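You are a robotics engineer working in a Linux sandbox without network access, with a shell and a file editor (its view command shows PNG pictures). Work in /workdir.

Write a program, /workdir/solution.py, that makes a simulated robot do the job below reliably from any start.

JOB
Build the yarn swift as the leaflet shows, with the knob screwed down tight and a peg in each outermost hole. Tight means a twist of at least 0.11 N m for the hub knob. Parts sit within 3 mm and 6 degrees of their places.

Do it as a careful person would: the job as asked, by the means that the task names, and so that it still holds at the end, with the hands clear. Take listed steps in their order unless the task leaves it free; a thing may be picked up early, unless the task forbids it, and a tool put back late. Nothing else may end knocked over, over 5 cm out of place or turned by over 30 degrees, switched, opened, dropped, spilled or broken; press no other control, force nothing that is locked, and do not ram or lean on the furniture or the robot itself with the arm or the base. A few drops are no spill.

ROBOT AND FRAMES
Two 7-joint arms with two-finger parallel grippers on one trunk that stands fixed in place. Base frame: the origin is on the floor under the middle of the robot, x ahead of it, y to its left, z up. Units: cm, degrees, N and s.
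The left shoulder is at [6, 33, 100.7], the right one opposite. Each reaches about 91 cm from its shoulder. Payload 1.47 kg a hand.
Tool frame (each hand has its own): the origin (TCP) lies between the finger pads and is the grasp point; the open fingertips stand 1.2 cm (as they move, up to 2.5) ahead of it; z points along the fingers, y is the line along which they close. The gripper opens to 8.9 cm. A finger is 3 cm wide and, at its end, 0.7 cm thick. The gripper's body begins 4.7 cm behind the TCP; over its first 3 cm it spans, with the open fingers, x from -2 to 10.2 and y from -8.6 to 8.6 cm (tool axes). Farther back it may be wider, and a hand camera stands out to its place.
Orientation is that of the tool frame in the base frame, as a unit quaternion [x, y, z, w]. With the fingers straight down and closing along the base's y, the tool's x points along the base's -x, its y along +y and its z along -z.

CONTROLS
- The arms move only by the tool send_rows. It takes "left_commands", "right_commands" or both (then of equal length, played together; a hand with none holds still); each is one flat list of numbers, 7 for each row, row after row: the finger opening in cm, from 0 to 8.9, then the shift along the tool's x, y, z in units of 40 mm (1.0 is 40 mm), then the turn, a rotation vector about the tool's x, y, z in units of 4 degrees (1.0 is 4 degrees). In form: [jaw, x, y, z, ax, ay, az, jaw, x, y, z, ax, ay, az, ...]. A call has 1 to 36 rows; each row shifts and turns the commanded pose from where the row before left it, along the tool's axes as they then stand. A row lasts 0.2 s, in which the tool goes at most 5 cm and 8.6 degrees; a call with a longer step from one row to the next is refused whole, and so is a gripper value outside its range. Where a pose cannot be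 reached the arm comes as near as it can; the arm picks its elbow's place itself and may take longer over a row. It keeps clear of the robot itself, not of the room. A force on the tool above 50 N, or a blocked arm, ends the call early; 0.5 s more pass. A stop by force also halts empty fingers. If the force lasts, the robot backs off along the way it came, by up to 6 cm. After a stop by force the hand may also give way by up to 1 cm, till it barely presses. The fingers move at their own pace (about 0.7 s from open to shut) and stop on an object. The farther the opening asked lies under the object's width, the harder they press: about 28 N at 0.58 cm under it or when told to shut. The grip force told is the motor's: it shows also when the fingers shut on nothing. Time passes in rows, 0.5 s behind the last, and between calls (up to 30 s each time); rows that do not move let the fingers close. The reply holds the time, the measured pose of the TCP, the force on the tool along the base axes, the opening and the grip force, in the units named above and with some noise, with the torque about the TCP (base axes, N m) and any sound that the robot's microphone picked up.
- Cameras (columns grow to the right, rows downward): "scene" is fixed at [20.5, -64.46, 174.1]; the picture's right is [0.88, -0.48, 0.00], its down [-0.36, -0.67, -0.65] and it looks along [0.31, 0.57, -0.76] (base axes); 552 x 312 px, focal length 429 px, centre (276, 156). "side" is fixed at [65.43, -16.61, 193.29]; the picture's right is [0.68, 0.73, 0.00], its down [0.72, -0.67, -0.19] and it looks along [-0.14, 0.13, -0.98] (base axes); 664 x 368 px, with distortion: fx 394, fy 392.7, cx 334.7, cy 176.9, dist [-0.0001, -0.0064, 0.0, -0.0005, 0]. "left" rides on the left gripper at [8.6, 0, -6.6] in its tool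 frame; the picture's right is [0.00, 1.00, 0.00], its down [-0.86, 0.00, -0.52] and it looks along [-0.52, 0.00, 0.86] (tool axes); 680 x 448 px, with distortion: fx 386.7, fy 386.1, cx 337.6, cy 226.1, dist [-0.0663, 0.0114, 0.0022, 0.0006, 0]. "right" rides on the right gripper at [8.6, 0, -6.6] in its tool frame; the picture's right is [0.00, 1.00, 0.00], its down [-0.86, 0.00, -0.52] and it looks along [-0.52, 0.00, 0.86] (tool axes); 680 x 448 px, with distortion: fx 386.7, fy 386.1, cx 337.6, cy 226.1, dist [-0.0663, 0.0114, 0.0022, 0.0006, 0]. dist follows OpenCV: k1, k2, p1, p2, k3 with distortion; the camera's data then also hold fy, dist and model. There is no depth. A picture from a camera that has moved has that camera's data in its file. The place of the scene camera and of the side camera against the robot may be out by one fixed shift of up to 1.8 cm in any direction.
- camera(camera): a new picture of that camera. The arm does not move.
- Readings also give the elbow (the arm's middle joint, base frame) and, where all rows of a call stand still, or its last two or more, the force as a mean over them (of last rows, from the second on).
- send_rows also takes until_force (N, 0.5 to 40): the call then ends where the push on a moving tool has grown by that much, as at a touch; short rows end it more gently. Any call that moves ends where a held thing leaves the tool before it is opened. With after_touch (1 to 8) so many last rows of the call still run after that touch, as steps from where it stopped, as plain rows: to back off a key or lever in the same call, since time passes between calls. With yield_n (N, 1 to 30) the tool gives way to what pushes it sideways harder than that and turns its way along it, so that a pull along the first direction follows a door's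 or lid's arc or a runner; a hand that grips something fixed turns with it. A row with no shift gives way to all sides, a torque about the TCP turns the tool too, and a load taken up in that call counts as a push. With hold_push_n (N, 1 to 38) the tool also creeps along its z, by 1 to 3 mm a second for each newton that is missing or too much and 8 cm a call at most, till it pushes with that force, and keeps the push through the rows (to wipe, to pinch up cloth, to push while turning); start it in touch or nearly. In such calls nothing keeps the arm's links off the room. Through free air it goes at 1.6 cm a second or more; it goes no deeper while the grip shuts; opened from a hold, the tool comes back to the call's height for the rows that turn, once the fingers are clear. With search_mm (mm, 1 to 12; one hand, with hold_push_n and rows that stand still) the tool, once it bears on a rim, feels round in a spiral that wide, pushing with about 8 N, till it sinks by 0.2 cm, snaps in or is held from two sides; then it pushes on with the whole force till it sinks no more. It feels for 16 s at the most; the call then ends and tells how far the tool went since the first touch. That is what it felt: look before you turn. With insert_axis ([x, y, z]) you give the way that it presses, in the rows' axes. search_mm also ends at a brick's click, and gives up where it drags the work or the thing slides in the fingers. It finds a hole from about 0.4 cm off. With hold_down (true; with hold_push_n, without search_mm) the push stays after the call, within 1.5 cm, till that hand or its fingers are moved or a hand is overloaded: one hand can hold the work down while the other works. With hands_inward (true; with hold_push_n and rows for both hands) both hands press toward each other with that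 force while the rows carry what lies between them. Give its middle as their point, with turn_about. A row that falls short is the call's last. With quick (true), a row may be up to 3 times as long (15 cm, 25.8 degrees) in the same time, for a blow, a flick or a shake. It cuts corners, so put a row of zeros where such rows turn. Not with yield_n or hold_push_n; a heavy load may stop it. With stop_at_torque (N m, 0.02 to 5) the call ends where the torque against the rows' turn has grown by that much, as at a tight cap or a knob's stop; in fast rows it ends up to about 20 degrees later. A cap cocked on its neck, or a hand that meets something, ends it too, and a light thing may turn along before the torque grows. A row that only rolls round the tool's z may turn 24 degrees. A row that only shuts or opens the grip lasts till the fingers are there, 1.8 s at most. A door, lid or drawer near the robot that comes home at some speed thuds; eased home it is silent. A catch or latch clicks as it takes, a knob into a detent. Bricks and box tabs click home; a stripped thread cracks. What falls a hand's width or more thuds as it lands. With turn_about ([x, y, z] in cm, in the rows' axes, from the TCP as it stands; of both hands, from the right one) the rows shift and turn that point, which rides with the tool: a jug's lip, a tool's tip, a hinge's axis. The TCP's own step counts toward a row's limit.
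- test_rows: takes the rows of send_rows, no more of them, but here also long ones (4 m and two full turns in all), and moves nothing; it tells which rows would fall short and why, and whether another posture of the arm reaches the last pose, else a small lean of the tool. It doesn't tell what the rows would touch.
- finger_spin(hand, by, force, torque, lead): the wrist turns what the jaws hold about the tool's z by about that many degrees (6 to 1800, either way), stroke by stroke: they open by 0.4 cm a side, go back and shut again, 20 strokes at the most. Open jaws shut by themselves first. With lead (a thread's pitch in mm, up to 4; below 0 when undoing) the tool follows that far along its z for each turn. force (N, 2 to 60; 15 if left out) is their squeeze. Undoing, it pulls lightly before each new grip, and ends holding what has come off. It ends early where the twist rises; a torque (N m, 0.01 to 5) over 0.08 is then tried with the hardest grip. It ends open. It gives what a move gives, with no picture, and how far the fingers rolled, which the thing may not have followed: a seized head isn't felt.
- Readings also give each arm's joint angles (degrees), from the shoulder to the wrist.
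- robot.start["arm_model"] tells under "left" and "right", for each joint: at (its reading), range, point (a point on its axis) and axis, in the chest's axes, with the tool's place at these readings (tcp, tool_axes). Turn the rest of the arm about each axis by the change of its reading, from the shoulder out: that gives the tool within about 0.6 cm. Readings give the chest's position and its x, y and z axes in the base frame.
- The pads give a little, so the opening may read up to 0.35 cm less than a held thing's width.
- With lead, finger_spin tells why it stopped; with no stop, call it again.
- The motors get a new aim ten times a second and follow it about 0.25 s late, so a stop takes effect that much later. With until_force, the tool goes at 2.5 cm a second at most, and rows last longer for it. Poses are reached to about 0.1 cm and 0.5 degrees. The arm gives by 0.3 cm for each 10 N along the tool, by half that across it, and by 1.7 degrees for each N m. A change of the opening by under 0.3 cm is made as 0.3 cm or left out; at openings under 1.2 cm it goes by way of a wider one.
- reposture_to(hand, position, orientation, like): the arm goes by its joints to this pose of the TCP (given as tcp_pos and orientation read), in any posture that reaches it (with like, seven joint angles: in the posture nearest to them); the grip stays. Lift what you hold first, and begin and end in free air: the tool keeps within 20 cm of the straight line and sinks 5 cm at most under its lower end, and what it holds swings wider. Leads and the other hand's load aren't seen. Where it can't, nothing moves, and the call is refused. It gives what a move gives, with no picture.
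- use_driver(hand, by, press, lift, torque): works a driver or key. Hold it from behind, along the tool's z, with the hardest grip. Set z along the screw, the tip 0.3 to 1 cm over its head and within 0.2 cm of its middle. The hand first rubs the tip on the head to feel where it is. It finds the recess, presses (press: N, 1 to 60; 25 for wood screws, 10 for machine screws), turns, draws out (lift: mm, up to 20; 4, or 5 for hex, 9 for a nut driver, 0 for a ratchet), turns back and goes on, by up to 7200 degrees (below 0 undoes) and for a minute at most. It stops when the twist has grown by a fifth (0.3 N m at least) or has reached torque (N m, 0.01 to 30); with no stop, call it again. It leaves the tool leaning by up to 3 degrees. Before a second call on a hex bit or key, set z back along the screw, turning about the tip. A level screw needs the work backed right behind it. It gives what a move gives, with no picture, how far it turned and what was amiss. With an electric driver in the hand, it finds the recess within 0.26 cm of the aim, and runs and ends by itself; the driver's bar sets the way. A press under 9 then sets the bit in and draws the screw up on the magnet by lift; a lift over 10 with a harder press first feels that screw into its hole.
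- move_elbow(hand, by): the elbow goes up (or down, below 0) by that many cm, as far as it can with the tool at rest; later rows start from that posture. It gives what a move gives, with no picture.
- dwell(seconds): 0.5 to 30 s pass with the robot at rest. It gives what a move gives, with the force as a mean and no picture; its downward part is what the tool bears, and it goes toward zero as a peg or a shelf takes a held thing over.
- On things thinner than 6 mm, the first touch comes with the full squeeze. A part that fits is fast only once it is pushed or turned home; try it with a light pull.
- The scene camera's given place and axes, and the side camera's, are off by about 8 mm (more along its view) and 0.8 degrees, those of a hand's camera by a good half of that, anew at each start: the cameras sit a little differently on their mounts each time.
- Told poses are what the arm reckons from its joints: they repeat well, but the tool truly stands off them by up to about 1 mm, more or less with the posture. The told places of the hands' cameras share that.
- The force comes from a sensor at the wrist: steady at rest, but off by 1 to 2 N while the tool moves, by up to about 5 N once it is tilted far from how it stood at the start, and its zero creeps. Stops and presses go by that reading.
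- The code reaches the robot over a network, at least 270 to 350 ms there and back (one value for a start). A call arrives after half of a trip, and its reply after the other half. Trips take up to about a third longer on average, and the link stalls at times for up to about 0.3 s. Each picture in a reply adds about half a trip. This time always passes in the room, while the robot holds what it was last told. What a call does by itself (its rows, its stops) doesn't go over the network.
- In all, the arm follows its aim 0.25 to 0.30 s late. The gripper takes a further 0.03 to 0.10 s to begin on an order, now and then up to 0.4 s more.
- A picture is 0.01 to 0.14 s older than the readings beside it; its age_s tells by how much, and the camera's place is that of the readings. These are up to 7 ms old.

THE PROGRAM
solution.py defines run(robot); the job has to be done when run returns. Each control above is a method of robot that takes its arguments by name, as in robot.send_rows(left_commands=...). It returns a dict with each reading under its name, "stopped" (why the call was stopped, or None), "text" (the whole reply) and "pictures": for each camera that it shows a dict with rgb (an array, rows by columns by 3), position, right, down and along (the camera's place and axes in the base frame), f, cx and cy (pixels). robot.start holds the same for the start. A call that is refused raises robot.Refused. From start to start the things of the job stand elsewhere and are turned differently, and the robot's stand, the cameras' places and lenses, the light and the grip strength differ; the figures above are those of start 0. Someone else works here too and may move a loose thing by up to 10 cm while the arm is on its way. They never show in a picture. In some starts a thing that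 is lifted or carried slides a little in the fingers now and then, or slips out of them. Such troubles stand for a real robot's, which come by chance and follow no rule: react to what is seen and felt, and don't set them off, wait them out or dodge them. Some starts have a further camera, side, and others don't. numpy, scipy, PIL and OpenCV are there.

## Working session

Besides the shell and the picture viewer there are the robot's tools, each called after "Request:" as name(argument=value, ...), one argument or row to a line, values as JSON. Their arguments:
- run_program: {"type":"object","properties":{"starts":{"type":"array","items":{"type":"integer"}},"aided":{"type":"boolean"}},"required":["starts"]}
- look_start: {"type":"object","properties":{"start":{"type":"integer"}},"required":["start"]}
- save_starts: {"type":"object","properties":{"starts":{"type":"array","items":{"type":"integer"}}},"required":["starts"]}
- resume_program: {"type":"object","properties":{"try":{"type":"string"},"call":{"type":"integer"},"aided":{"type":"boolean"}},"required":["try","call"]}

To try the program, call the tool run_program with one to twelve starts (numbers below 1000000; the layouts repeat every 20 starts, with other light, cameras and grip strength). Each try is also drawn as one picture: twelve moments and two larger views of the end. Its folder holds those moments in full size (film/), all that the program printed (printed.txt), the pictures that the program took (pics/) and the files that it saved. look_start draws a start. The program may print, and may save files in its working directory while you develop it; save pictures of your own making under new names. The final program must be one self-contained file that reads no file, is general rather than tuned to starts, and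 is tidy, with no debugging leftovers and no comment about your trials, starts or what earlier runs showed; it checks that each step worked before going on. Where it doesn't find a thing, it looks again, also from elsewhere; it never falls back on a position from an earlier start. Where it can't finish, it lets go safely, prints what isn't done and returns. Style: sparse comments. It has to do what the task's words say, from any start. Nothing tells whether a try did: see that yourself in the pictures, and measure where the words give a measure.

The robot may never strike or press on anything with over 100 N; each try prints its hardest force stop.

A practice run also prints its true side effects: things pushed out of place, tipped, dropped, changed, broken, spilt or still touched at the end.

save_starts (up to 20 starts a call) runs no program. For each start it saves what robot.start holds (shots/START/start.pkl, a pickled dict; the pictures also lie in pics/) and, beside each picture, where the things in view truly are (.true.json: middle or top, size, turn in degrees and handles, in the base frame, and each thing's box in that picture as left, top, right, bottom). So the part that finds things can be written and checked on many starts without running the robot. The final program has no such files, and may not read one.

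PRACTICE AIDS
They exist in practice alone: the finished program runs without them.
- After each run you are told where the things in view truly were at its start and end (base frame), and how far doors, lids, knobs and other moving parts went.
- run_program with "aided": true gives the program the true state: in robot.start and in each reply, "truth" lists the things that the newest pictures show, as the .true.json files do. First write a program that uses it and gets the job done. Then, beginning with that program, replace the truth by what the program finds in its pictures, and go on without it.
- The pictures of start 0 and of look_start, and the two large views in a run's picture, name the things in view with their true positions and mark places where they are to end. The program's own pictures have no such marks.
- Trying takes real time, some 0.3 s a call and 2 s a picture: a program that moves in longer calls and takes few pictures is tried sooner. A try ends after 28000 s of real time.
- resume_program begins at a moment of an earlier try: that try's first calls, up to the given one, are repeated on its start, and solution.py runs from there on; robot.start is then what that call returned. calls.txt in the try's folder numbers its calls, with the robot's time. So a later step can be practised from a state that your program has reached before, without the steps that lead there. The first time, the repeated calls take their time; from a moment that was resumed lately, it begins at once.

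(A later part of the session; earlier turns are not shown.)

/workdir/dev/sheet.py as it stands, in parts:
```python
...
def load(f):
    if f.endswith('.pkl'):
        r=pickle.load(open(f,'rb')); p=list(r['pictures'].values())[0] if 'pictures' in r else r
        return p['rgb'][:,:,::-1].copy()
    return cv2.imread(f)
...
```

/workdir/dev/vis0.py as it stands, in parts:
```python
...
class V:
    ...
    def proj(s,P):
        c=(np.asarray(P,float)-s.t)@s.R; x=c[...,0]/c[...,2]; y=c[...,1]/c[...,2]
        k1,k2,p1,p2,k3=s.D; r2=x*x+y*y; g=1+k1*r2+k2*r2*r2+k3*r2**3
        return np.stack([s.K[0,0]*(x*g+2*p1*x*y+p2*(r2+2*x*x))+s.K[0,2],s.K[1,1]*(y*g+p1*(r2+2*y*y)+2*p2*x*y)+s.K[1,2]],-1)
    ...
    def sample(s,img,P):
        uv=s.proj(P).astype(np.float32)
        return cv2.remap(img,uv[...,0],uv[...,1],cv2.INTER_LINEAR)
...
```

View /workdir/v/a.jpg

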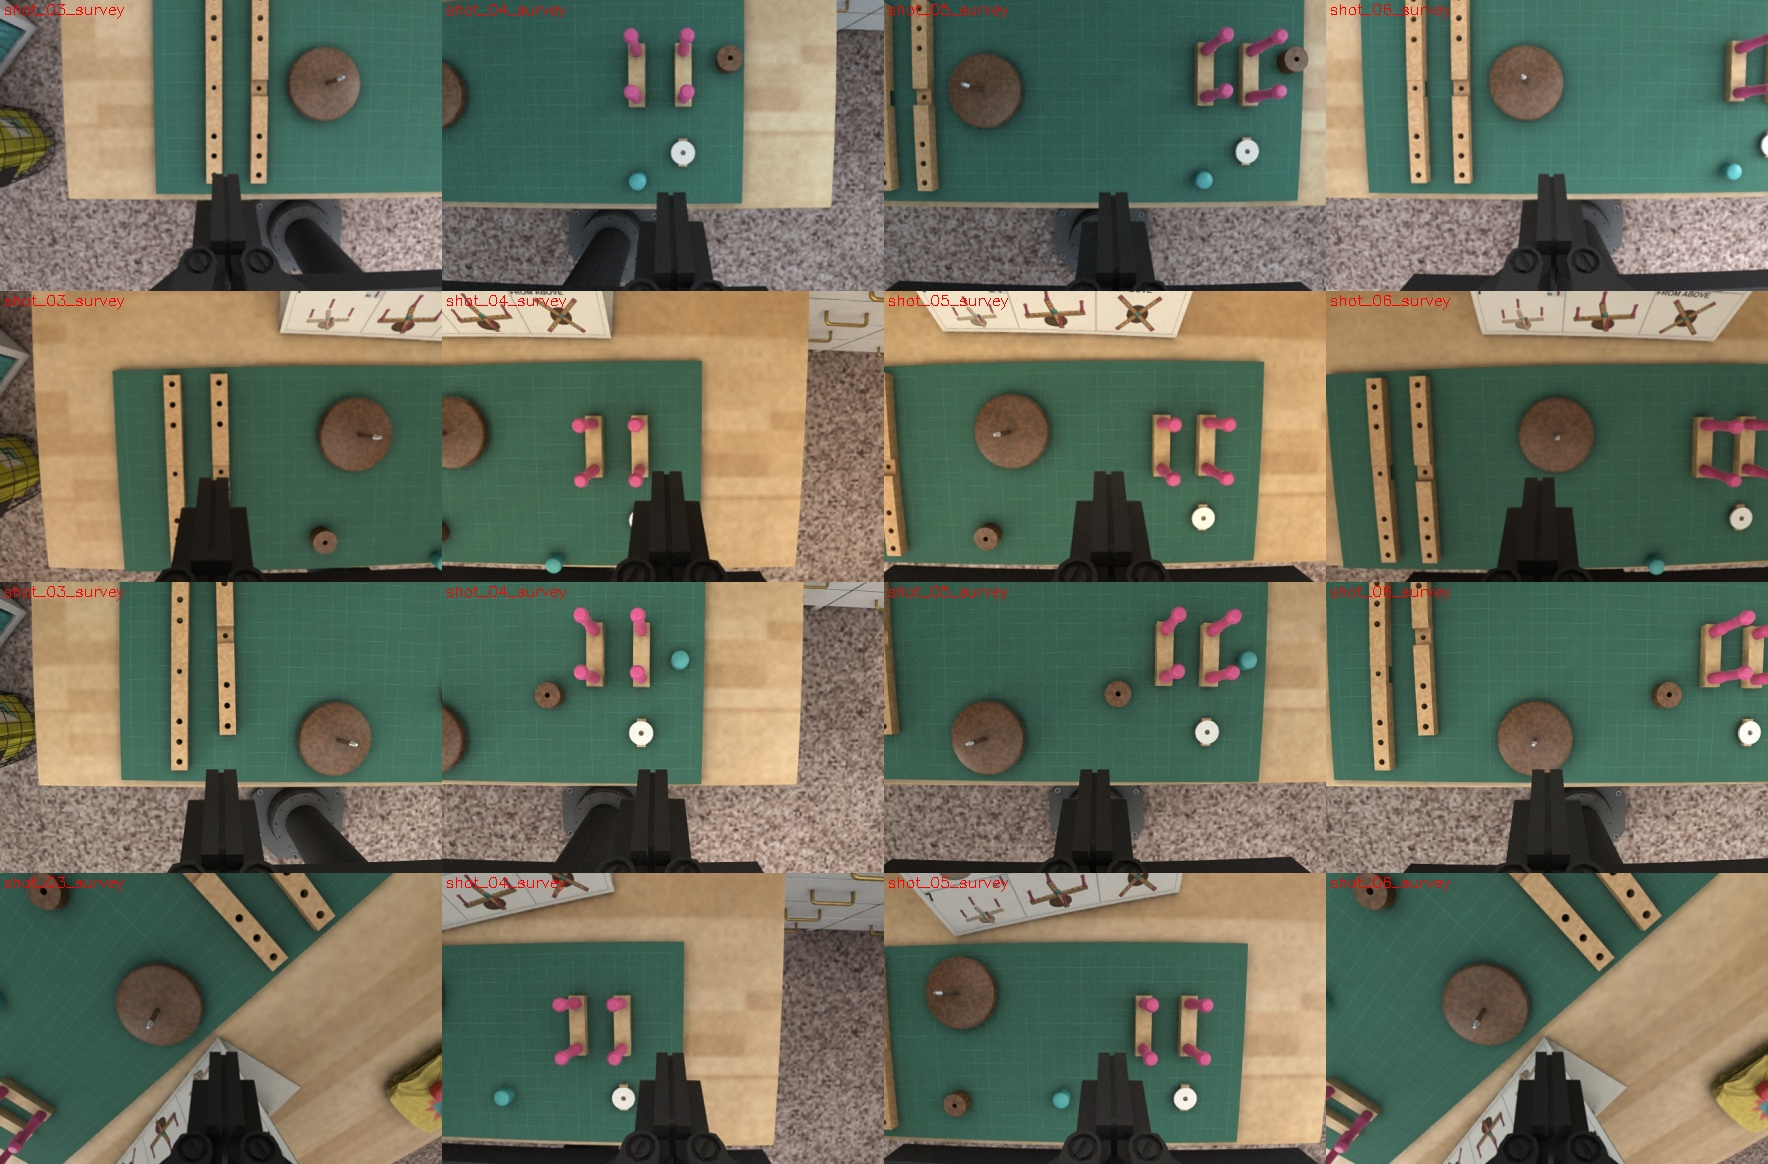

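```bash
cd /workdir; ls; cat dev/base.py; cat dev/vis0.py
```

```text
dev
pics
runs
shots
solution.py
start0
v
import numpy as np, cv2, pickle
from scipy.spatial.transform import Rotation as Rot
np.set_printoptions(precision=2, suppress=True, linewidth=150)

DOWN = np.diag([-1.0, 1.0, -1.0])
def rz(d): return Rot.from_euler('z', d, degrees=True).as_matrix()
def ry(d): return Rot.from_euler('y', d, degrees=True).as_matrix()
def rx(d): return Rot.from_euler('x', d, degrees=True).as_matrix()
def down(yaw=0, pitch=0): return rz(yaw) @ ry(-pitch) @ DOWN
def wrap(a): return (a + 180) % 360 - 180
SH = {'left': np.array([6, 33.]), 'right': np.array([6, -33.])}

class Bot:
    def __init__(s, robot):
        s.r = robot; s.last = robot.start; s.n = 0
        if 'left_tcp_pos' not in s.last: s.last = robot.dwell(seconds=0.5)
        s.jaw = {h: (0 if s.last[h + '_grasp_force'] > 5 else min(8.9, s.last[h + '_opening'])) for h in SH}
    def pose(s, h):
        return np.array(s.last[h + '_tcp_pos'], float), Rot.from_quat(s.last[h + '_orientation']).as_matrix()
    def yaw(s, h):
        y = s.pose(h)[1][:, 1]; return np.degrees(np.arctan2(-y[0], y[1]))
    def rel(s, h, p, yaw):
        d = np.array(p[:2]) - SH[h]; return wrap(yaw - np.degrees(np.arctan2(d[1], d[0])) - 180)
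    def rows(s, h, way, jaw=None, step=4.5, turn=8.0):
        p, R = s.pose(h); out = []
        if jaw is None: jaw = s.jaw[h]
        for q, Q in way:
            q = np.array(q, float)
            rv = Rot.from_matrix(R.T @ Q).as_rotvec()
            n = max(1, int(np.ceil(max(np.linalg.norm(q - p) / step, np.degrees(np.linalg.norm(rv)) / turn))))
            d = (q - p) / n; dR = Rot.from_rotvec(rv / n).as_matrix()
            for i in range(n):
                out.append([jaw, *(R.T @ d / 4), *(np.degrees(rv / n) / 4)])
                R = R @ dR
            p, R = q, Q
        return out
    def send(s, h, rows, **kw):
        for i in range(0, len(rows), 36):
            s.last = s.r.send_rows(**{h + '_commands': [float(v) for r in rows[i:i + 36] for v in r]}, **kw)
            s.jaw[h] = rows[min(i + 35, len(rows) - 1)][0]
            if s.last['stopped']: print('  STOP', s.last['stopped'][:90]); break
        return s.last
    def go(s, h, q, yaw=None, pitch=0, jaw=None, step=4.5, turn=8.0, **kw):
        p, R = s.pose(h); q = np.array(q, float); y0 = s.yaw(h)
        if yaw is None: yaw = y0
        az = lambda v: np.degrees(np.arctan2(*(v[:2] - SH[h])[::-1]))
        dy = s.rel(h, q, yaw) - s.rel(h, p, y0) + wrap(az(q) - az(p))
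        way = [(q, down(yaw, pitch))]
        if abs(dy) > 100:
            way = [(p + (q - p) * k / 3, down(y0 + dy * k / 3, pitch * k / 3)) for k in (1, 2, 3)]
        return s.send(h, s.rows(h, way, jaw, step, turn), **kw)
    def by(s, h, d, **kw):
        p, R = s.pose(h)
        return s.send(h, s.rows(h, [(p + d, R)], kw.pop('jaw', None), kw.pop('step', 4.5)), **kw)
    def grip(s, h, jaw, n=1, **kw):
        return s.send(h, [[jaw, 0, 0, 0, 0, 0, 0]] * n, **kw)
    def shot(s, cam, name=None):
        r = s.r.camera(camera=cam); pic = r['pictures'][cam]
        s.n += 1
        r['read'] = {k: v for k, v in s.last.items() if k not in ('pictures', 'truth')}
        pickle.dump(r, open(f'shot_{s.n:02d}_{name or cam}.pkl', 'wb'))
        s.truth = r.get('truth')
        return pic
    def rep(s, h, tag=''):
        L = s.last
        extra = {k: v for k, v in L.items() if not k.startswith(('left_', 'right_', 'chest', 'left j', 'right j', 'stopped')) and k not in ('text', 'truth', 'pictures', 'stopped', 'clock', 'arm_model')}
        print(tag, h[0], L[h + '_tcp_pos'], 'yaw %.1f' % s.yaw(h), 'F', L[h + '_force'], 'T', L[h + '_wrist_torque'], 'open', L[h + '_opening'], L[h + '_grasp_force'], extra or '')
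    def tell(s, *names):
        for t in s.truth or []:
            if any(n in t['name'] for n in names): print('    truth', t['name'], t['centre'], t['yaw'], t['tilt'], t['foot_top_z'], {k: v for k, v in t.items() if k not in ('name', 'centre', 'yaw', 'tilt', 'foot_top_z', 'size', 'box')} or '')
    def tool(s, h, name=None):
        p = s.shot(h, name); S = 0.5175
        M = np.array([[0, 1, 0], [-np.sqrt(1 - S * S), 0, -S], [-S, 0, np.sqrt(1 - S * S)]]).T
        R = np.array([p['right'], p['down'], p['along']]).T @ M.T
        return np.array(p['position']) - R @ [8.6, 0, -6.6], R
    def exact(s, h, q, yaw, name=None, n=1, **kw):
        s.go(h, q, yaw, **kw)
        for k in range(n):
            p, R = s.tool(h, name); e = np.array(q) - p
            if np.linalg.norm(e[:2]) > 0.05: s.by(h, e * [1, 1, 0])
    def find(s, name, tilt=None):
        return [t for t in s.truth if name in t['name'] and (tilt is None or abs(t['tilt'] - tilt) < 20)]
def tip(w): return 1.2 + np.sqrt(5.5**2 - (w / 2 - .9)**2) - 4.204
import numpy as np, cv2, pickle, glob
from scipy.spatial.transform import Rotation as Rot
from scipy.optimize import least_squares
np.set_printoptions(precision=3,suppress=True,linewidth=150)
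S=0.5175
CAM_R=np.array([[0,1,0],[-np.sqrt(1-S*S),0,-S],[-S,0,np.sqrt(1-S*S)]]).T
CAM_T=np.array([8.6,0,-6.6])
class V:
    def __init__(s,f,mode='cam'):
        d=pickle.load(open(f,'rb')); h=list(d['pictures'])[0]; s.r=r=d.get('read',{h+'_orientation':[0,1,0,0],h+'_tcp_pos':[0,0,0]}); s.h=h; s.truth=d.get('truth')
        p=s.p=d['pictures'][h]; s.rgb=p['rgb']
        s.TR=Rot.from_quat(r[h+'_orientation']).as_matrix(); s.Tt=np.array(r[h+'_tcp_pos'])
        s.CR=Rot.from_matrix(np.array([p['right'],p['down'],p['along']]).T).as_matrix(); s.Ct=np.array(p['position'])
        s.K=np.array([[p['f'],0,p['cx']],[0,p['fy'],p['cy']],[0,0,1]]); s.D=np.array(p['dist'],float)
        s.set(np.zeros(6),mode)
    def set(s,x,mode='cam'):
        if mode=='cam': R,t=s.CR@CAM_R.T,s.Ct-s.CR@CAM_R.T@CAM_T
        elif mode=='tool': R,t=s.TR,s.Tt
        elif mode=='mix': R=s.CR@CAM_R.T; t=s.Tt
        elif mode=='mix2': R=s.TR; t=s.Ct-R@CAM_T
        s.toolR,s.toolt=R,t
        s.R=R@Rot.from_rotvec(np.radians(x[3:6])).as_matrix()@CAM_R; s.t=t+R@(CAM_T+x[:3])
    def proj(s,P):
        c=(np.asarray(P,float)-s.t)@s.R; x=c[...,0]/c[...,2]; y=c[...,1]/c[...,2]
        k1,k2,p1,p2,k3=s.D; r2=x*x+y*y; g=1+k1*r2+k2*r2*r2+k3*r2**3
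        return np.stack([s.K[0,0]*(x*g+2*p1*x*y+p2*(r2+2*x*x))+s.K[0,2],s.K[1,1]*(y*g+p1*(r2+2*y*y)+2*p2*x*y)+s.K[1,2]],-1)
    def ray(s,uv):
        n=cv2.undistortPointsIter(np.array(uv,float).reshape(-1,1,2),s.K,s.D,None,None,(3,30,1e-9))[:,0]
        return np.c_[n,np.ones(len(n))]@s.R.T
    def hit(s,uv,z):
        d=s.ray(uv); return s.t+d*((z-s.t[2])/d[:,2])[:,None]
    def sample(s,img,P):
        uv=s.proj(P).astype(np.float32)
        return cv2.remap(img,uv[...,0],uv[...,1],cv2.INTER_LINEAR)
    def ortho(s,c,half,res,img=None):
        g=np.arange(-half,half,res); P=np.stack([*np.meshgrid(c[0]+g,c[1]+g),np.full((len(g),len(g)),c[2])],-1)
        return s.sample(s.rgb if img is None else img,P)
def circle(v,img,c,r,span,sign=1,n=48,it=3):
    c=np.array(c,float); a=np.arange(n)*2*np.pi/n; U=np.c_[np.cos(a),np.sin(a),0*a]
    for _ in range(it):
        rr=np.linspace(r-span,r+span,41)
        pr=v.sample(img,c+U[:,None]*rr[None,:,None])
        g=sign*np.gradient(cv2.GaussianBlur(pr,(0,0),1.5,sigmaY=0.01),axis=1)
        w=np.clip(g-0.6*g.max(1,keepdims=True),0,None); e=(w*rr).sum(1)/(w.sum(1)+1e-9)
        A=np.c_[U[:,:2],np.ones(n)]; ww=np.ones(n)
        for k in range(4):
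            x=np.linalg.lstsq(A*ww[:,None],e*ww,rcond=None)[0]; res=e-A@x; ww=1/np.sqrt(1+(res/0.03)**2)
        c[:2]+=x[:2]
    return c,x[2],np.median(abs(res)),np.median(g.max(1))
```

```bash
cd /workdir; cat solution.py | tail -n +100 | head -150; ls runs; cat dev/sheet.py; cat /tmp/cal.py
```

```text
    for name,z,w in (('foot',89,3),('spacer',88,6.4),('knob',88,5),('washer',88,6.2),('peg',90,4)):
        p=T(name)[0]; h='right'
        if np.linalg.norm(p[:2]-SH[h])>66: h='left'; b.go('right',[35,-35,105],180)
        b.go(h,[*p[:2],z+4],-100 if h=='right' else 100,jaw=w); b.by(h,[0,0,-4]); b.shot(h,name); b.by(h,[0,0,6])
        if h=='left': b.go('left',[35,40,105],180)
    pickle.dump(list(seen.values()),open('truth.pkl','wb'))
002_start2
003_start2
004_start2
005_start2
006_start2
007_start2
008_start2
009_start2
010_start2
011_start0
011_start1
011_start10
011_start11
011_start14
011_start3
011_start4
011_start5
011_start6
011_start7
011_start8
011_start9
import sys,pickle,cv2,numpy as np,glob,os
def load(f):
    if f.endswith('.pkl'):
        r=pickle.load(open(f,'rb')); p=list(r['pictures'].values())[0] if 'pictures' in r else r
        return p['rgb'][:,:,::-1].copy()
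    return cv2.imread(f)
out,cols,scale=sys.argv[1],int(sys.argv[2]),float(sys.argv[3])
ims=[]
for f in sys.argv[4:]:
    im=load(f); im=cv2.resize(im,(int(680*scale),int(448*scale)),interpolation=cv2.INTER_AREA if scale<1 else cv2.INTER_CUBIC)
    cv2.putText(im,os.path.basename(f)[:-4],(3,14),0,0.5,(0,0,255),1); ims.append(im)
while len(ims)%cols: ims.append(ims[0]*0)
cv2.imwrite(out,np.vstack([np.hstack(ims[i:i+cols]) for i in range(0,len(ims),cols)]))
import sys; sys.path.insert(0,'dev')
from vis0 import *
pts=[]
for c,yaw,up in (([46.2,17.8],175,1),([45.4,35.8],180,0)):
    u=np.array([np.cos(np.radians(yaw)),np.sin(np.radians(yaw))])
    for d in (-15.5,-12.5,-9.5,0,9.5,12.5,15.5): pts.append([*(c+u*d),76.2 if d==0 and up else 77.1])
pts.append([54.2,2.7,77.5]); pts=np.array(pts)
for H in 'LR':
    vs=[V(f) for f in sorted(glob.glob(f'runs/004_start2/shot_*_{H}.pkl'))]
    obs=[]
    for i,v in enumerate(vs):
        g=v.rgb[...,0].astype(np.float32)
        for j,P in enumerate(pts):
            uv=v.proj(P)
            if not(20<uv[0]<660 and 20<uv[1]<300) or np.linalg.norm(P-v.t)>38 or (P-v.t)@v.R[:,2]<3: continue
            o=v.ortho(P,1.3,0.05,g); o=cv2.GaussianBlur(o,(0,0),4)-cv2.GaussianBlur(o,(0,0),12); k=np.unravel_index(o.argmin(),o.shape)
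            c,r,e,st=circle(v,g,P+[k[1]*.05-1.3,k[0]*.05-1.3,0],0.5,0.3)
            if e<0.03 and st>2 and .35<r<.6: obs.append((i,j,v.proj(c),r))
    print(H,len(obs),'radii',{j:round(float(np.median([o[3] for o in obs if o[1]==j])),3) for j in sorted(set(o[1] for o in obs))})
    for mode in ('cam','tool','mix','mix2'):
        def f(x):
            for v in vs: v.set(x[:6],mode)
            Q=x[6:].reshape(-1,3)
            return np.r_[np.concatenate([(vs[i].proj(Q[j])-uv)*np.linalg.norm(Q[j]-vs[i].t)/386 for i,j,uv,_ in obs]),(Q-pts).ravel()*0.003]
        r=least_squares(f,np.r_[np.zeros(6),pts.ravel()],loss='soft_l1',f_scale=0.1)
        e=r.fun[:2*len(obs)]
        print(mode,r.x[:6],'rms cm',np.sqrt((e**2).mean()),'med',np.median(abs(e)))
        if mode in('cam','tool'): print((r.x[6:].reshape(-1,3)-pts)[[0,1,2,3,4,5,6,10,14]].T)
```

```bash
cd /workdir; rm -f v/a.jpg; python dev/sheet.py v/a.jpg 3 0.75 runs/011_start3/shot_0[1-7]*.pkl runs/011_start3/shot_1[2-6]*.pkl; ls runs/011_start3; python - <<'E'
import pickle
s=pickle.load(open('shots/3/start.pkl','rb'))
print(s.keys())
import pprint
pprint.pprint(s['arm_model'],width=200,compact=True)
for k,p in s['pictures'].items(): print(k,{a:(b if a!='rgb' else b.shape) for a,b in p.items()})
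E
```

```text
calls.txt
film
film.png
pics
printed.txt
shot_01_open.pkl
shot_02_open.pkl
shot_03_survey.pkl
shot_04_survey.pkl
shot_05_survey.pkl
shot_06_survey.pkl
shot_07_cal.pkl
shot_08_cal.pkl
shot_09_cal.pkl
shot_10_cal.pkl
shot_11_cal.pkl
shot_12_foot.pkl
shot_13_spacer.pkl
shot_14_knob.pkl
shot_15_washer.pkl
shot_16_peg.pkl
solution.py
truth.pkl
dict_keys(['stopped', 'text', 'clock', 'left_tcp_pos', 'left_orientation', 'left_force', 'left_wrist_torque', 'left_opening', 'left_grasp_force', 'left_joint angles', 'left_elbow', 'right_tcp_pos', 'right_orientation', 'right_force', 'right_wrist_torque', 'right_opening', 'right_grasp_force', 'right_joint angles', 'right_elbow', 'chest position', 'chest axes', 'pictures', 'arm_model'])
{'left': {'at': [38.11, -20.81, -15.73, 123.89, -5.66, 76.37, -155.25],
          'axis': [[0.0, 0.0, -1.0], [0.6172, 0.7868, 0.0], [0.2795, -0.2193, -0.9348], [0.3947, 0.9138, -0.0963], [-0.8824, 0.4062, 0.2373], [0.418, 0.9084, -0.0005], [0.0018, -0.0003, 1.0]],
          'point': [[6.0, 33.0, 0.0], [6.0, 33.0, 0.0], [-2.19, 39.42, 27.39], [2.41, 37.63, 29.18], [34.61, 23.65, 28.55], [34.61, 23.65, 28.55], [41.5, 20.48, 18.83]],
          'range': [[-175.0, 175.0], [-116.0, 118.0], [-175.0, 175.0], [-3.0, 181.0], [-175.0, 175.0], [-95.0, 178.0], [-175.0, 175.0]],
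          'slides': [False, False, False, False, False, False, False],
          'tcp': [41.47, 20.48, 3.85],
          'tool_axes': [[-1.0, -0.0008, 0.0018], [-0.0008, 1.0, 0.0003], [-0.0018, 0.0003, -1.0]]},
 'right': {'at': [62.62, -21.71, -23.46, 120.06, -8.54, 80.14, -137.88],
           'axis': [[0.0, 0.0, 1.0], [-0.888, 0.4598, 0.0], [-0.1701, -0.3284, 0.9291], [-0.6445, 0.7503, 0.1473], [0.7304, 0.6611, -0.1718], [-0.6709, 0.7415, 0.0011], [-0.0011, 0.0004, -1.0]],
           'point': [[6.0, -33.0, 0.0], [6.0, -33.0, 0.0], [1.02, -42.62, 27.22], [4.93, -39.61, 29.0], [31.7, -16.94, 30.67], [31.7, -16.94, 30.67], [37.32, -11.84, 20.97]],
           'range': [[-175.0, 175.0], [-116.0, 118.0], [-175.0, 175.0], [-3.0, 181.0], [-175.0, 175.0], [-95.0, 178.0], [-175.0, 175.0]],
           'slides': [False, False, False, False, False, False, False],
           'tcp': [37.31, -11.84, 5.99],
           'tool_axes': [[-1.0, -0.0003, 0.0011], [-0.0003, 1.0, 0.0004], [-0.0011, 0.0004, -1.0]]}}
scene {'position': array([ 96.76,  59.64, 187.15]), 'right': array([-0.5871,  0.8095,  0.    ]), 'down': array([ 0.647 ,  0.4693, -0.6009]), 'along': array([-0.4864, -0.3528, -0.7993]), 'f': 424.0, 'cx': 276.0, 'cy': 156.0, 'age_s': 0.039, 'rgb': (312, 552, 3)}
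right {'position': array([ 28.66, -11.99, 113.31]), 'right': array([-1.8e-03,  1.0e+00,  5.0e-04]), 'down': array([0.8562, 0.0013, 0.5166]), 'along': array([ 0.5166,  0.0013, -0.8562]), 'f': 386.7, 'cx': 337.6, 'cy': 226.1, 'fy': 386.1, 'dist': array([-0.0663,  0.0114,  0.0022,  0.0006,  0.    ]), 'model': 'radial', 'age_s': 0.036, 'rgb': (448, 680, 3)}
left {'position': array([ 32.87,  20.51, 111.16]), 'right': array([-2.6e-03,  1.0e+00,  5.0e-04]), 'down': array([0.8566, 0.0019, 0.516 ]), 'along': array([ 0.516 ,  0.0018, -0.8566]), 'f': 386.7, 'cx': 337.6, 'cy': 226.1, 'fy': 386.1, 'dist': array([-0.0663,  0.0114,  0.0022,  0.0006,  0.    ]), 'model': 'radial', 'age_s': 0.047, 'rgb': (448, 680, 3)}
side {'position': array([ 20.55,  28.59, 176.8 ]), 'right': array([-0.8839, -0.4677,  0.    ]), 'down': array([-0.454 ,  0.8581, -0.2399]), 'along': array([ 0.1122, -0.212 , -0.9708]), 'f': 374.8, 'cx': 334.7, 'cy': 176.9, 'fy': 373.6, 'dist': array([-0.0001, -0.0064,  0.    , -0.0005,  0.    ]), 'model': 'radial', 'age_s': 0.028, 'rgb': (368, 664, 3)}
```

View /workdir/v/a.jpg

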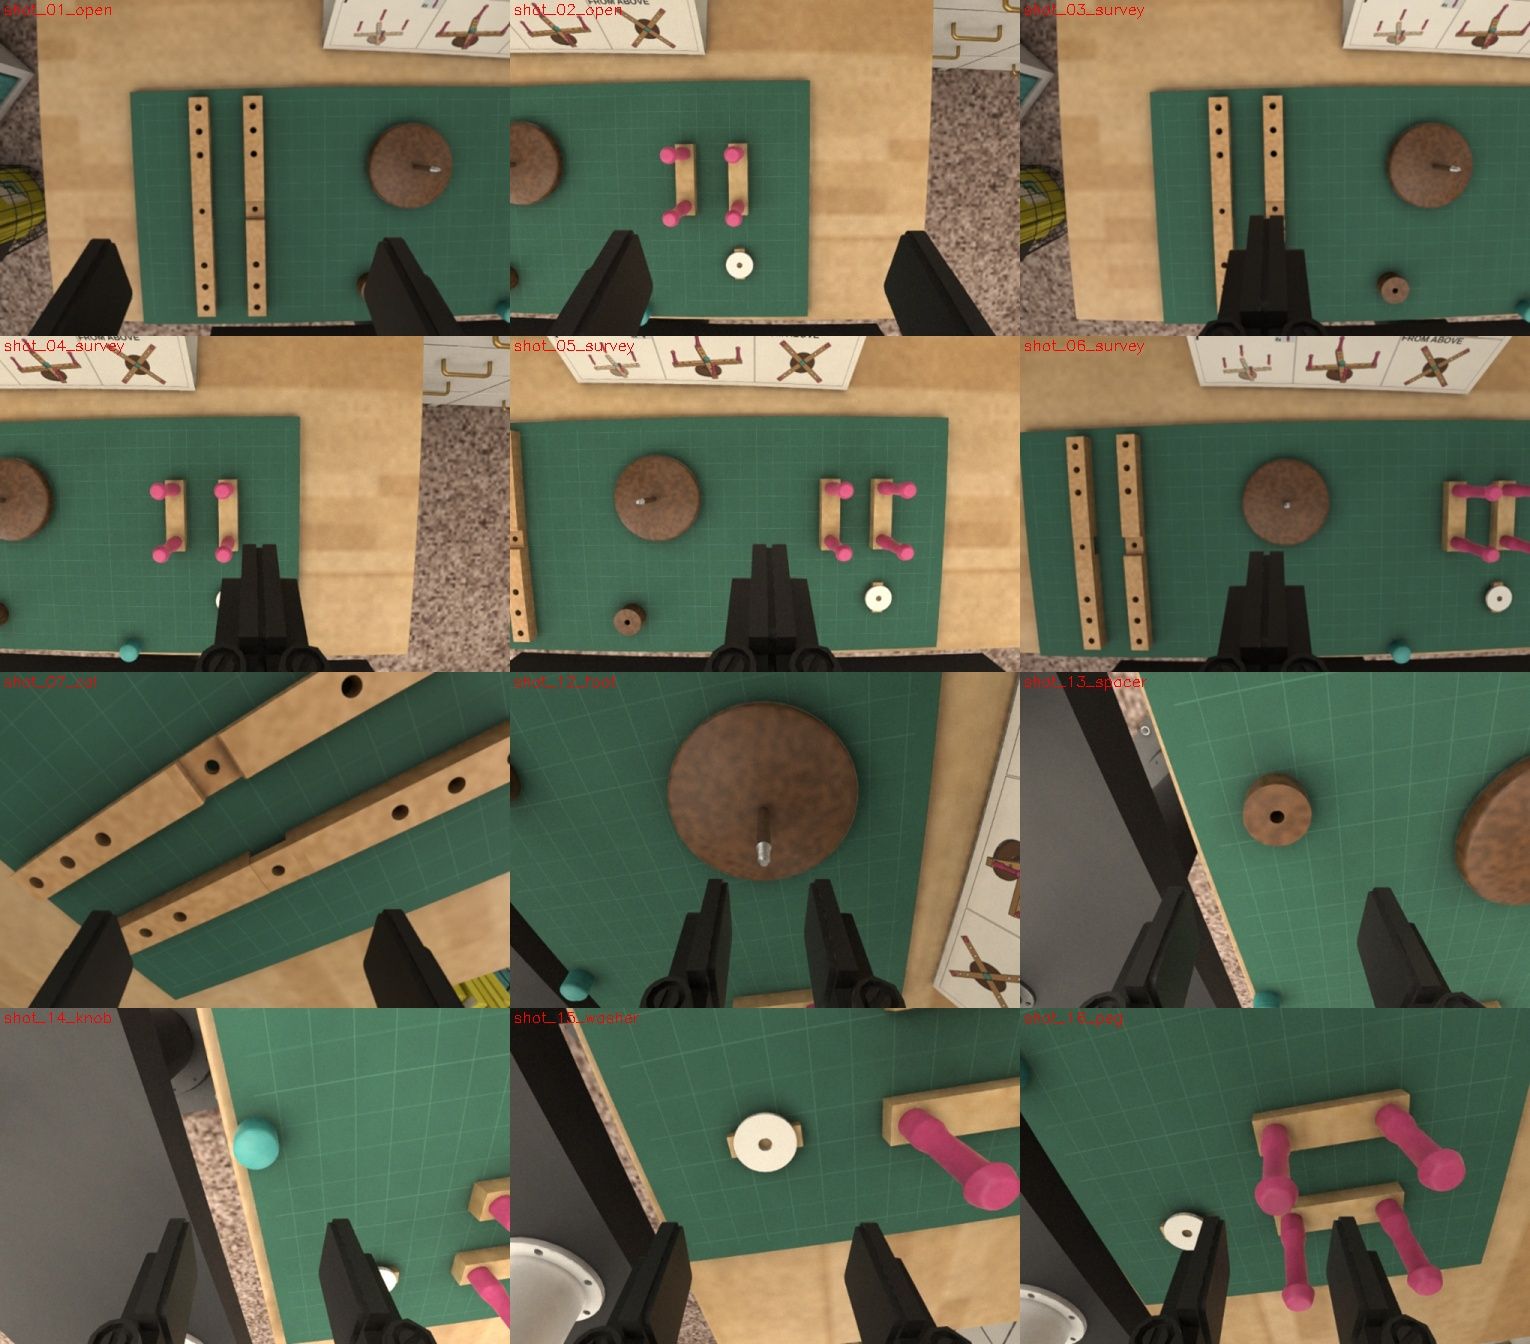

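```bash
cd /workdir
python - <<'E'
import pickle,pprint
t=pickle.load(open('runs/011_start3/truth.pkl','rb'))
for x in t: print(x)
E
ls runs/011_start3/pics | head; cat runs/011_start3/pics/001*.json; head -5 runs/011_start3/calls.txt | cut -c1-300
```

```text
{'name': 'swift foot', 'centre': [47.7, 14.0, 79.5], 'size': [13.0, 13.0, 8.3], 'yaw': 9.0, 'tilt': 0, 'foot_top_z': [75.3, 83.6]}
{'name': 'hub spacer', 'centre': [28.3, 19.2, 76.4], 'size': [4.4, 4.4, 2.2], 'yaw': 84.0, 'tilt': 0, 'foot_top_z': [75.3, 77.5]}
{'name': 'slip washer', 'centre': [31.9, -20.4, 76.3], 'size': [4.2, 4.2, 0.4], 'yaw': 91.0, 'tilt': 0, 'foot_top_z': [76.1, 76.5]}
{'name': 'swift arm', 'centre': [41.2, 37.8, 76.2], 'size': [34.0, 2.8, 1.8], 'yaw': -179.0, 'tilt': 0, 'foot_top_z': [75.3, 77.1]}
{'name': 'swift arm', 'centre': [41.1, 45.8, 76.2], 'size': [34.0, 2.8, 1.8], 'yaw': -179.0, 'tilt': 180, 'foot_top_z': [75.3, 77.1]}
{'name': 'skein peg', 'centre': [41.3, -12.2, 80.1], 'size': [2.2, 2.2, 9.5], 'yaw': 91.0, 'tilt': 0, 'foot_top_z': [75.4, 84.9]}
{'name': 'skein peg', 'centre': [49.3, -12.1, 80.1], 'size': [2.2, 2.2, 9.5], 'yaw': 91.0, 'tilt': 0, 'foot_top_z': [75.4, 84.9]}
{'name': 'skein peg', 'centre': [41.4, -20.2, 80.1], 'size': [2.2, 2.2, 9.5], 'yaw': 91.0, 'tilt': 0, 'foot_top_z': [75.4, 84.9]}
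{'name': 'skein peg', 'centre': [49.4, -20.1, 80.1], 'size': [2.2, 2.2, 9.5], 'yaw': 91.0, 'tilt': 0, 'foot_top_z': [75.4, 84.9]}
{'name': 'hub knob', 'centre': [23.3, -4.3, 76.5], 'size': [3.0, 3.0, 2.5], 'yaw': 74.0, 'tilt': 0, 'foot_top_z': [75.3, 77.8]}
{'name': 'swift project board', 'centre': [41.0, 12.8, 75.4], 'size': [88.0, 38.0, 2.9], 'yaw': -89.0, 'tilt': 0, 'foot_top_z': [74.0, 76.9]}
{'name': 'yarn swift leaflet', 'centre': [74.8, 5.8, 87.3], 'size': [42.0, 19.3, 26.5], 'yaw': -92.0, 'tilt': 0, 'foot_top_z': [74.0, 100.5]}
000_left.json
000_left.png
000_right.json
000_right.png
000_scene.json
000_scene.png
000_side.json
000_side.png
003_left.json
003_left.png
1 5.5 s send_rows
2 5.9 s camera
3 11.7 s send_rows
4 12.0 s camera
5 13.8 s send_rowscat: 'runs/011_start3/pics/001*.json': No such file or directory
```

```bash
cd /workdir; cat runs/011_start3/pics/003_left.json; cat > /tmp/col.py <<'E'
import sys; sys.path.insert(0,'dev')
from vis0 import *
import os
out={}
for d in sorted(glob.glob('runs/011_start*')):
    if not os.path.exists(d+'/truth.pkl'): continue
    for f in sorted(glob.glob(d+'/shot_*.pkl')):
        v=V(f); img=cv2.blur(v.rgb.astype(np.float32),(3,3)); T=v.truth or []
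        rgb=v.rgb.astype(np.float32)
        r,g,b=rgb.transpose(2,0,1)
        m=(g>1.3*r)&(g>0.85*b)&(g>40)
        if m.sum()<3000: print('nomat',f); continue
        mat=np.median(rgb[m],0)
        out.setdefault('matraw',[]).append(mat)
        for t in T:
            c=np.array(t['centre']); top=t['foot_top_z'][1]; n=t['name']
            a=np.arange(8)*np.pi/4; U=np.c_[np.cos(a),np.sin(a),0*a]
            if 'foot' in n: P=[c[0],c[1],77.9]+4.5*U
            elif 'spacer' in n or 'washer' in n: P=[c[0],c[1],top]+1.3*U
            elif 'knob' in n: P=[c[0],c[1],top-.3]+0.6*U
            elif 'peg' in n: P=[c[0],c[1],top-.3]+0.3*U
            elif 'swift arm' in n: y=np.radians(t['yaw']); P=[c[0],c[1],top]+np.outer([-14,-10,-6,-4,4,6,10,14],[np.cos(y),np.sin(y),0])
            else: continue
            if ((P-v.t)@v.R[:,2]).min()<3: continue
            uv=v.proj(P)
            if uv.min()<8 or uv[:,0].max()>670 or uv[:,1].max()>270: continue
            col=np.median(v.sample(img,P[None])[0],0)
            out.setdefault(n,[]).append(np.r_[col,col/mat])
        if 'survey' in f: out.setdefault('finger',[]).append(np.r_[img[340,340],img[340,340]/mat])
for n,a in out.items():
    a=np.array(a); print(n,len(a)); 
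    if n!='matraw':
        L=np.log(a[:,3:]); a=np.c_[a,L[:,0]-L[:,1],L[:,2]-L[:,1]]
    print(np.percentile(a,[1,10,50,90,99],axis=0).round(2))
E
python /tmp/col.py
```

```text
{"position": [51.0, 37.99, 120.69], "right": [-0.0008, -1.0, -0.0004], "down": [-0.9961, 0.0007, 0.088], "along": [-0.088, 0.0005, -0.9961], "f": 386.7, "cx": 337.6, "cy": 226.1, "fy": 386.1, "dist": [-0.0663, 0.0114, 0.0022, 0.0006, 0], "model": "radial", "age_s": 0.026}matraw 192
[[ 47.91  82.82  66.  ]
 [ 53.    88.1   75.  ]
 [ 64.   106.    89.  ]
 [ 75.   119.9  105.  ]
 [ 84.18 134.09 120.09]]
swift foot 43
[[ 79.81  62.61  47.19   1.54   0.69   0.62   0.73  -0.12]
 [ 94.37  69.94  52.22   1.66   0.77   0.71   0.74  -0.09]
 [116.35  90.06  69.78   1.79   0.84   0.8    0.76  -0.05]
 [137.01 104.51  88.93   1.88   0.89   0.85   0.79  -0.02]
 [145.12 111.17  99.34   1.97   0.92   0.91   0.81  -0.01]]
swift arm 42
[[164.94 133.31  94.     3.11   1.49   1.26   0.7   -0.17]
 [190.48 148.68 102.24   3.18   1.53   1.32   0.7   -0.16]
 [208.95 171.21 129.14   3.33   1.62   1.41   0.72  -0.15]
 [226.25 184.74 147.23   3.4    1.67   1.45   0.74  -0.13]
 [245.32 204.56 167.11   3.54   1.74   1.49   0.76  -0.13]]
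hub spacer 47
[[ 84.72  66.12  50.21   1.58   0.72   0.63   0.53  -0.14]
 [ 93.24  77.14  61.22   1.74   0.8    0.7    0.74  -0.13]
 [121.07  93.37  73.84   1.88   0.87   0.81   0.78  -0.07]
 [149.53 112.14  92.34   2.05   0.96   0.95   0.81  -0.01]
 [180.11 131.09 115.2    2.31   1.06   1.11   0.82   0.05]]
slip washer 28
[[143.61 146.68 140.16   2.89   1.63   1.69   0.44   0.03]
 [192.66 191.87 182.16   3.01   1.7    1.8    0.45   0.06]
 [246.34 243.76 237.67   3.71   2.24   2.61   0.51   0.14]
 [254.54 254.64 254.54   4.     2.4    2.78   0.57   0.16]
 [254.76 254.83 254.84   4.17   2.52   2.91   0.6    0.21]]
skein peg 178
[[ 61.84  56.31  70.04   1.18   0.6    0.8    0.22  -0.  ]
 [136.8   74.81  97.61   2.44   0.78   1.24   0.92   0.3 ]
 [218.16  99.46 142.73   3.24   0.93   1.58   1.28   0.55]
 [248.   117.22 180.15   3.6    1.03   1.75   1.36   0.6 ]
 [254.36 150.91 199.17   3.71   1.34   1.88   1.45   0.64]]
finger 48
[[26.68 25.5  22.91  0.48  0.28  0.3   0.51  0.06]
 [33.02 30.72 28.13  0.53  0.3   0.33  0.52  0.08]
 [40.44 39.56 37.33  0.64  0.37  0.41  0.55  0.1 ]
 [51.7  48.01 46.11  0.75  0.43  0.48  0.59  0.13]
 [56.71 54.97 54.17  0.8   0.46  0.51  0.62  0.16]]
hub knob 46
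[[ 65.46  87.94 116.9    1.31   0.74   1.3   -0.18   0.13]
 [ 74.   141.39 145.51   1.36   1.54   1.77  -0.15   0.14]
 [ 98.81 173.86 170.35   1.44   1.61   1.86  -0.12   0.14]
 [118.09 195.61 197.58   1.66   1.74   2.    -0.03   0.16]
 [216.21 211.71 222.35   2.82   1.84   2.11   1.32   0.57]]
```

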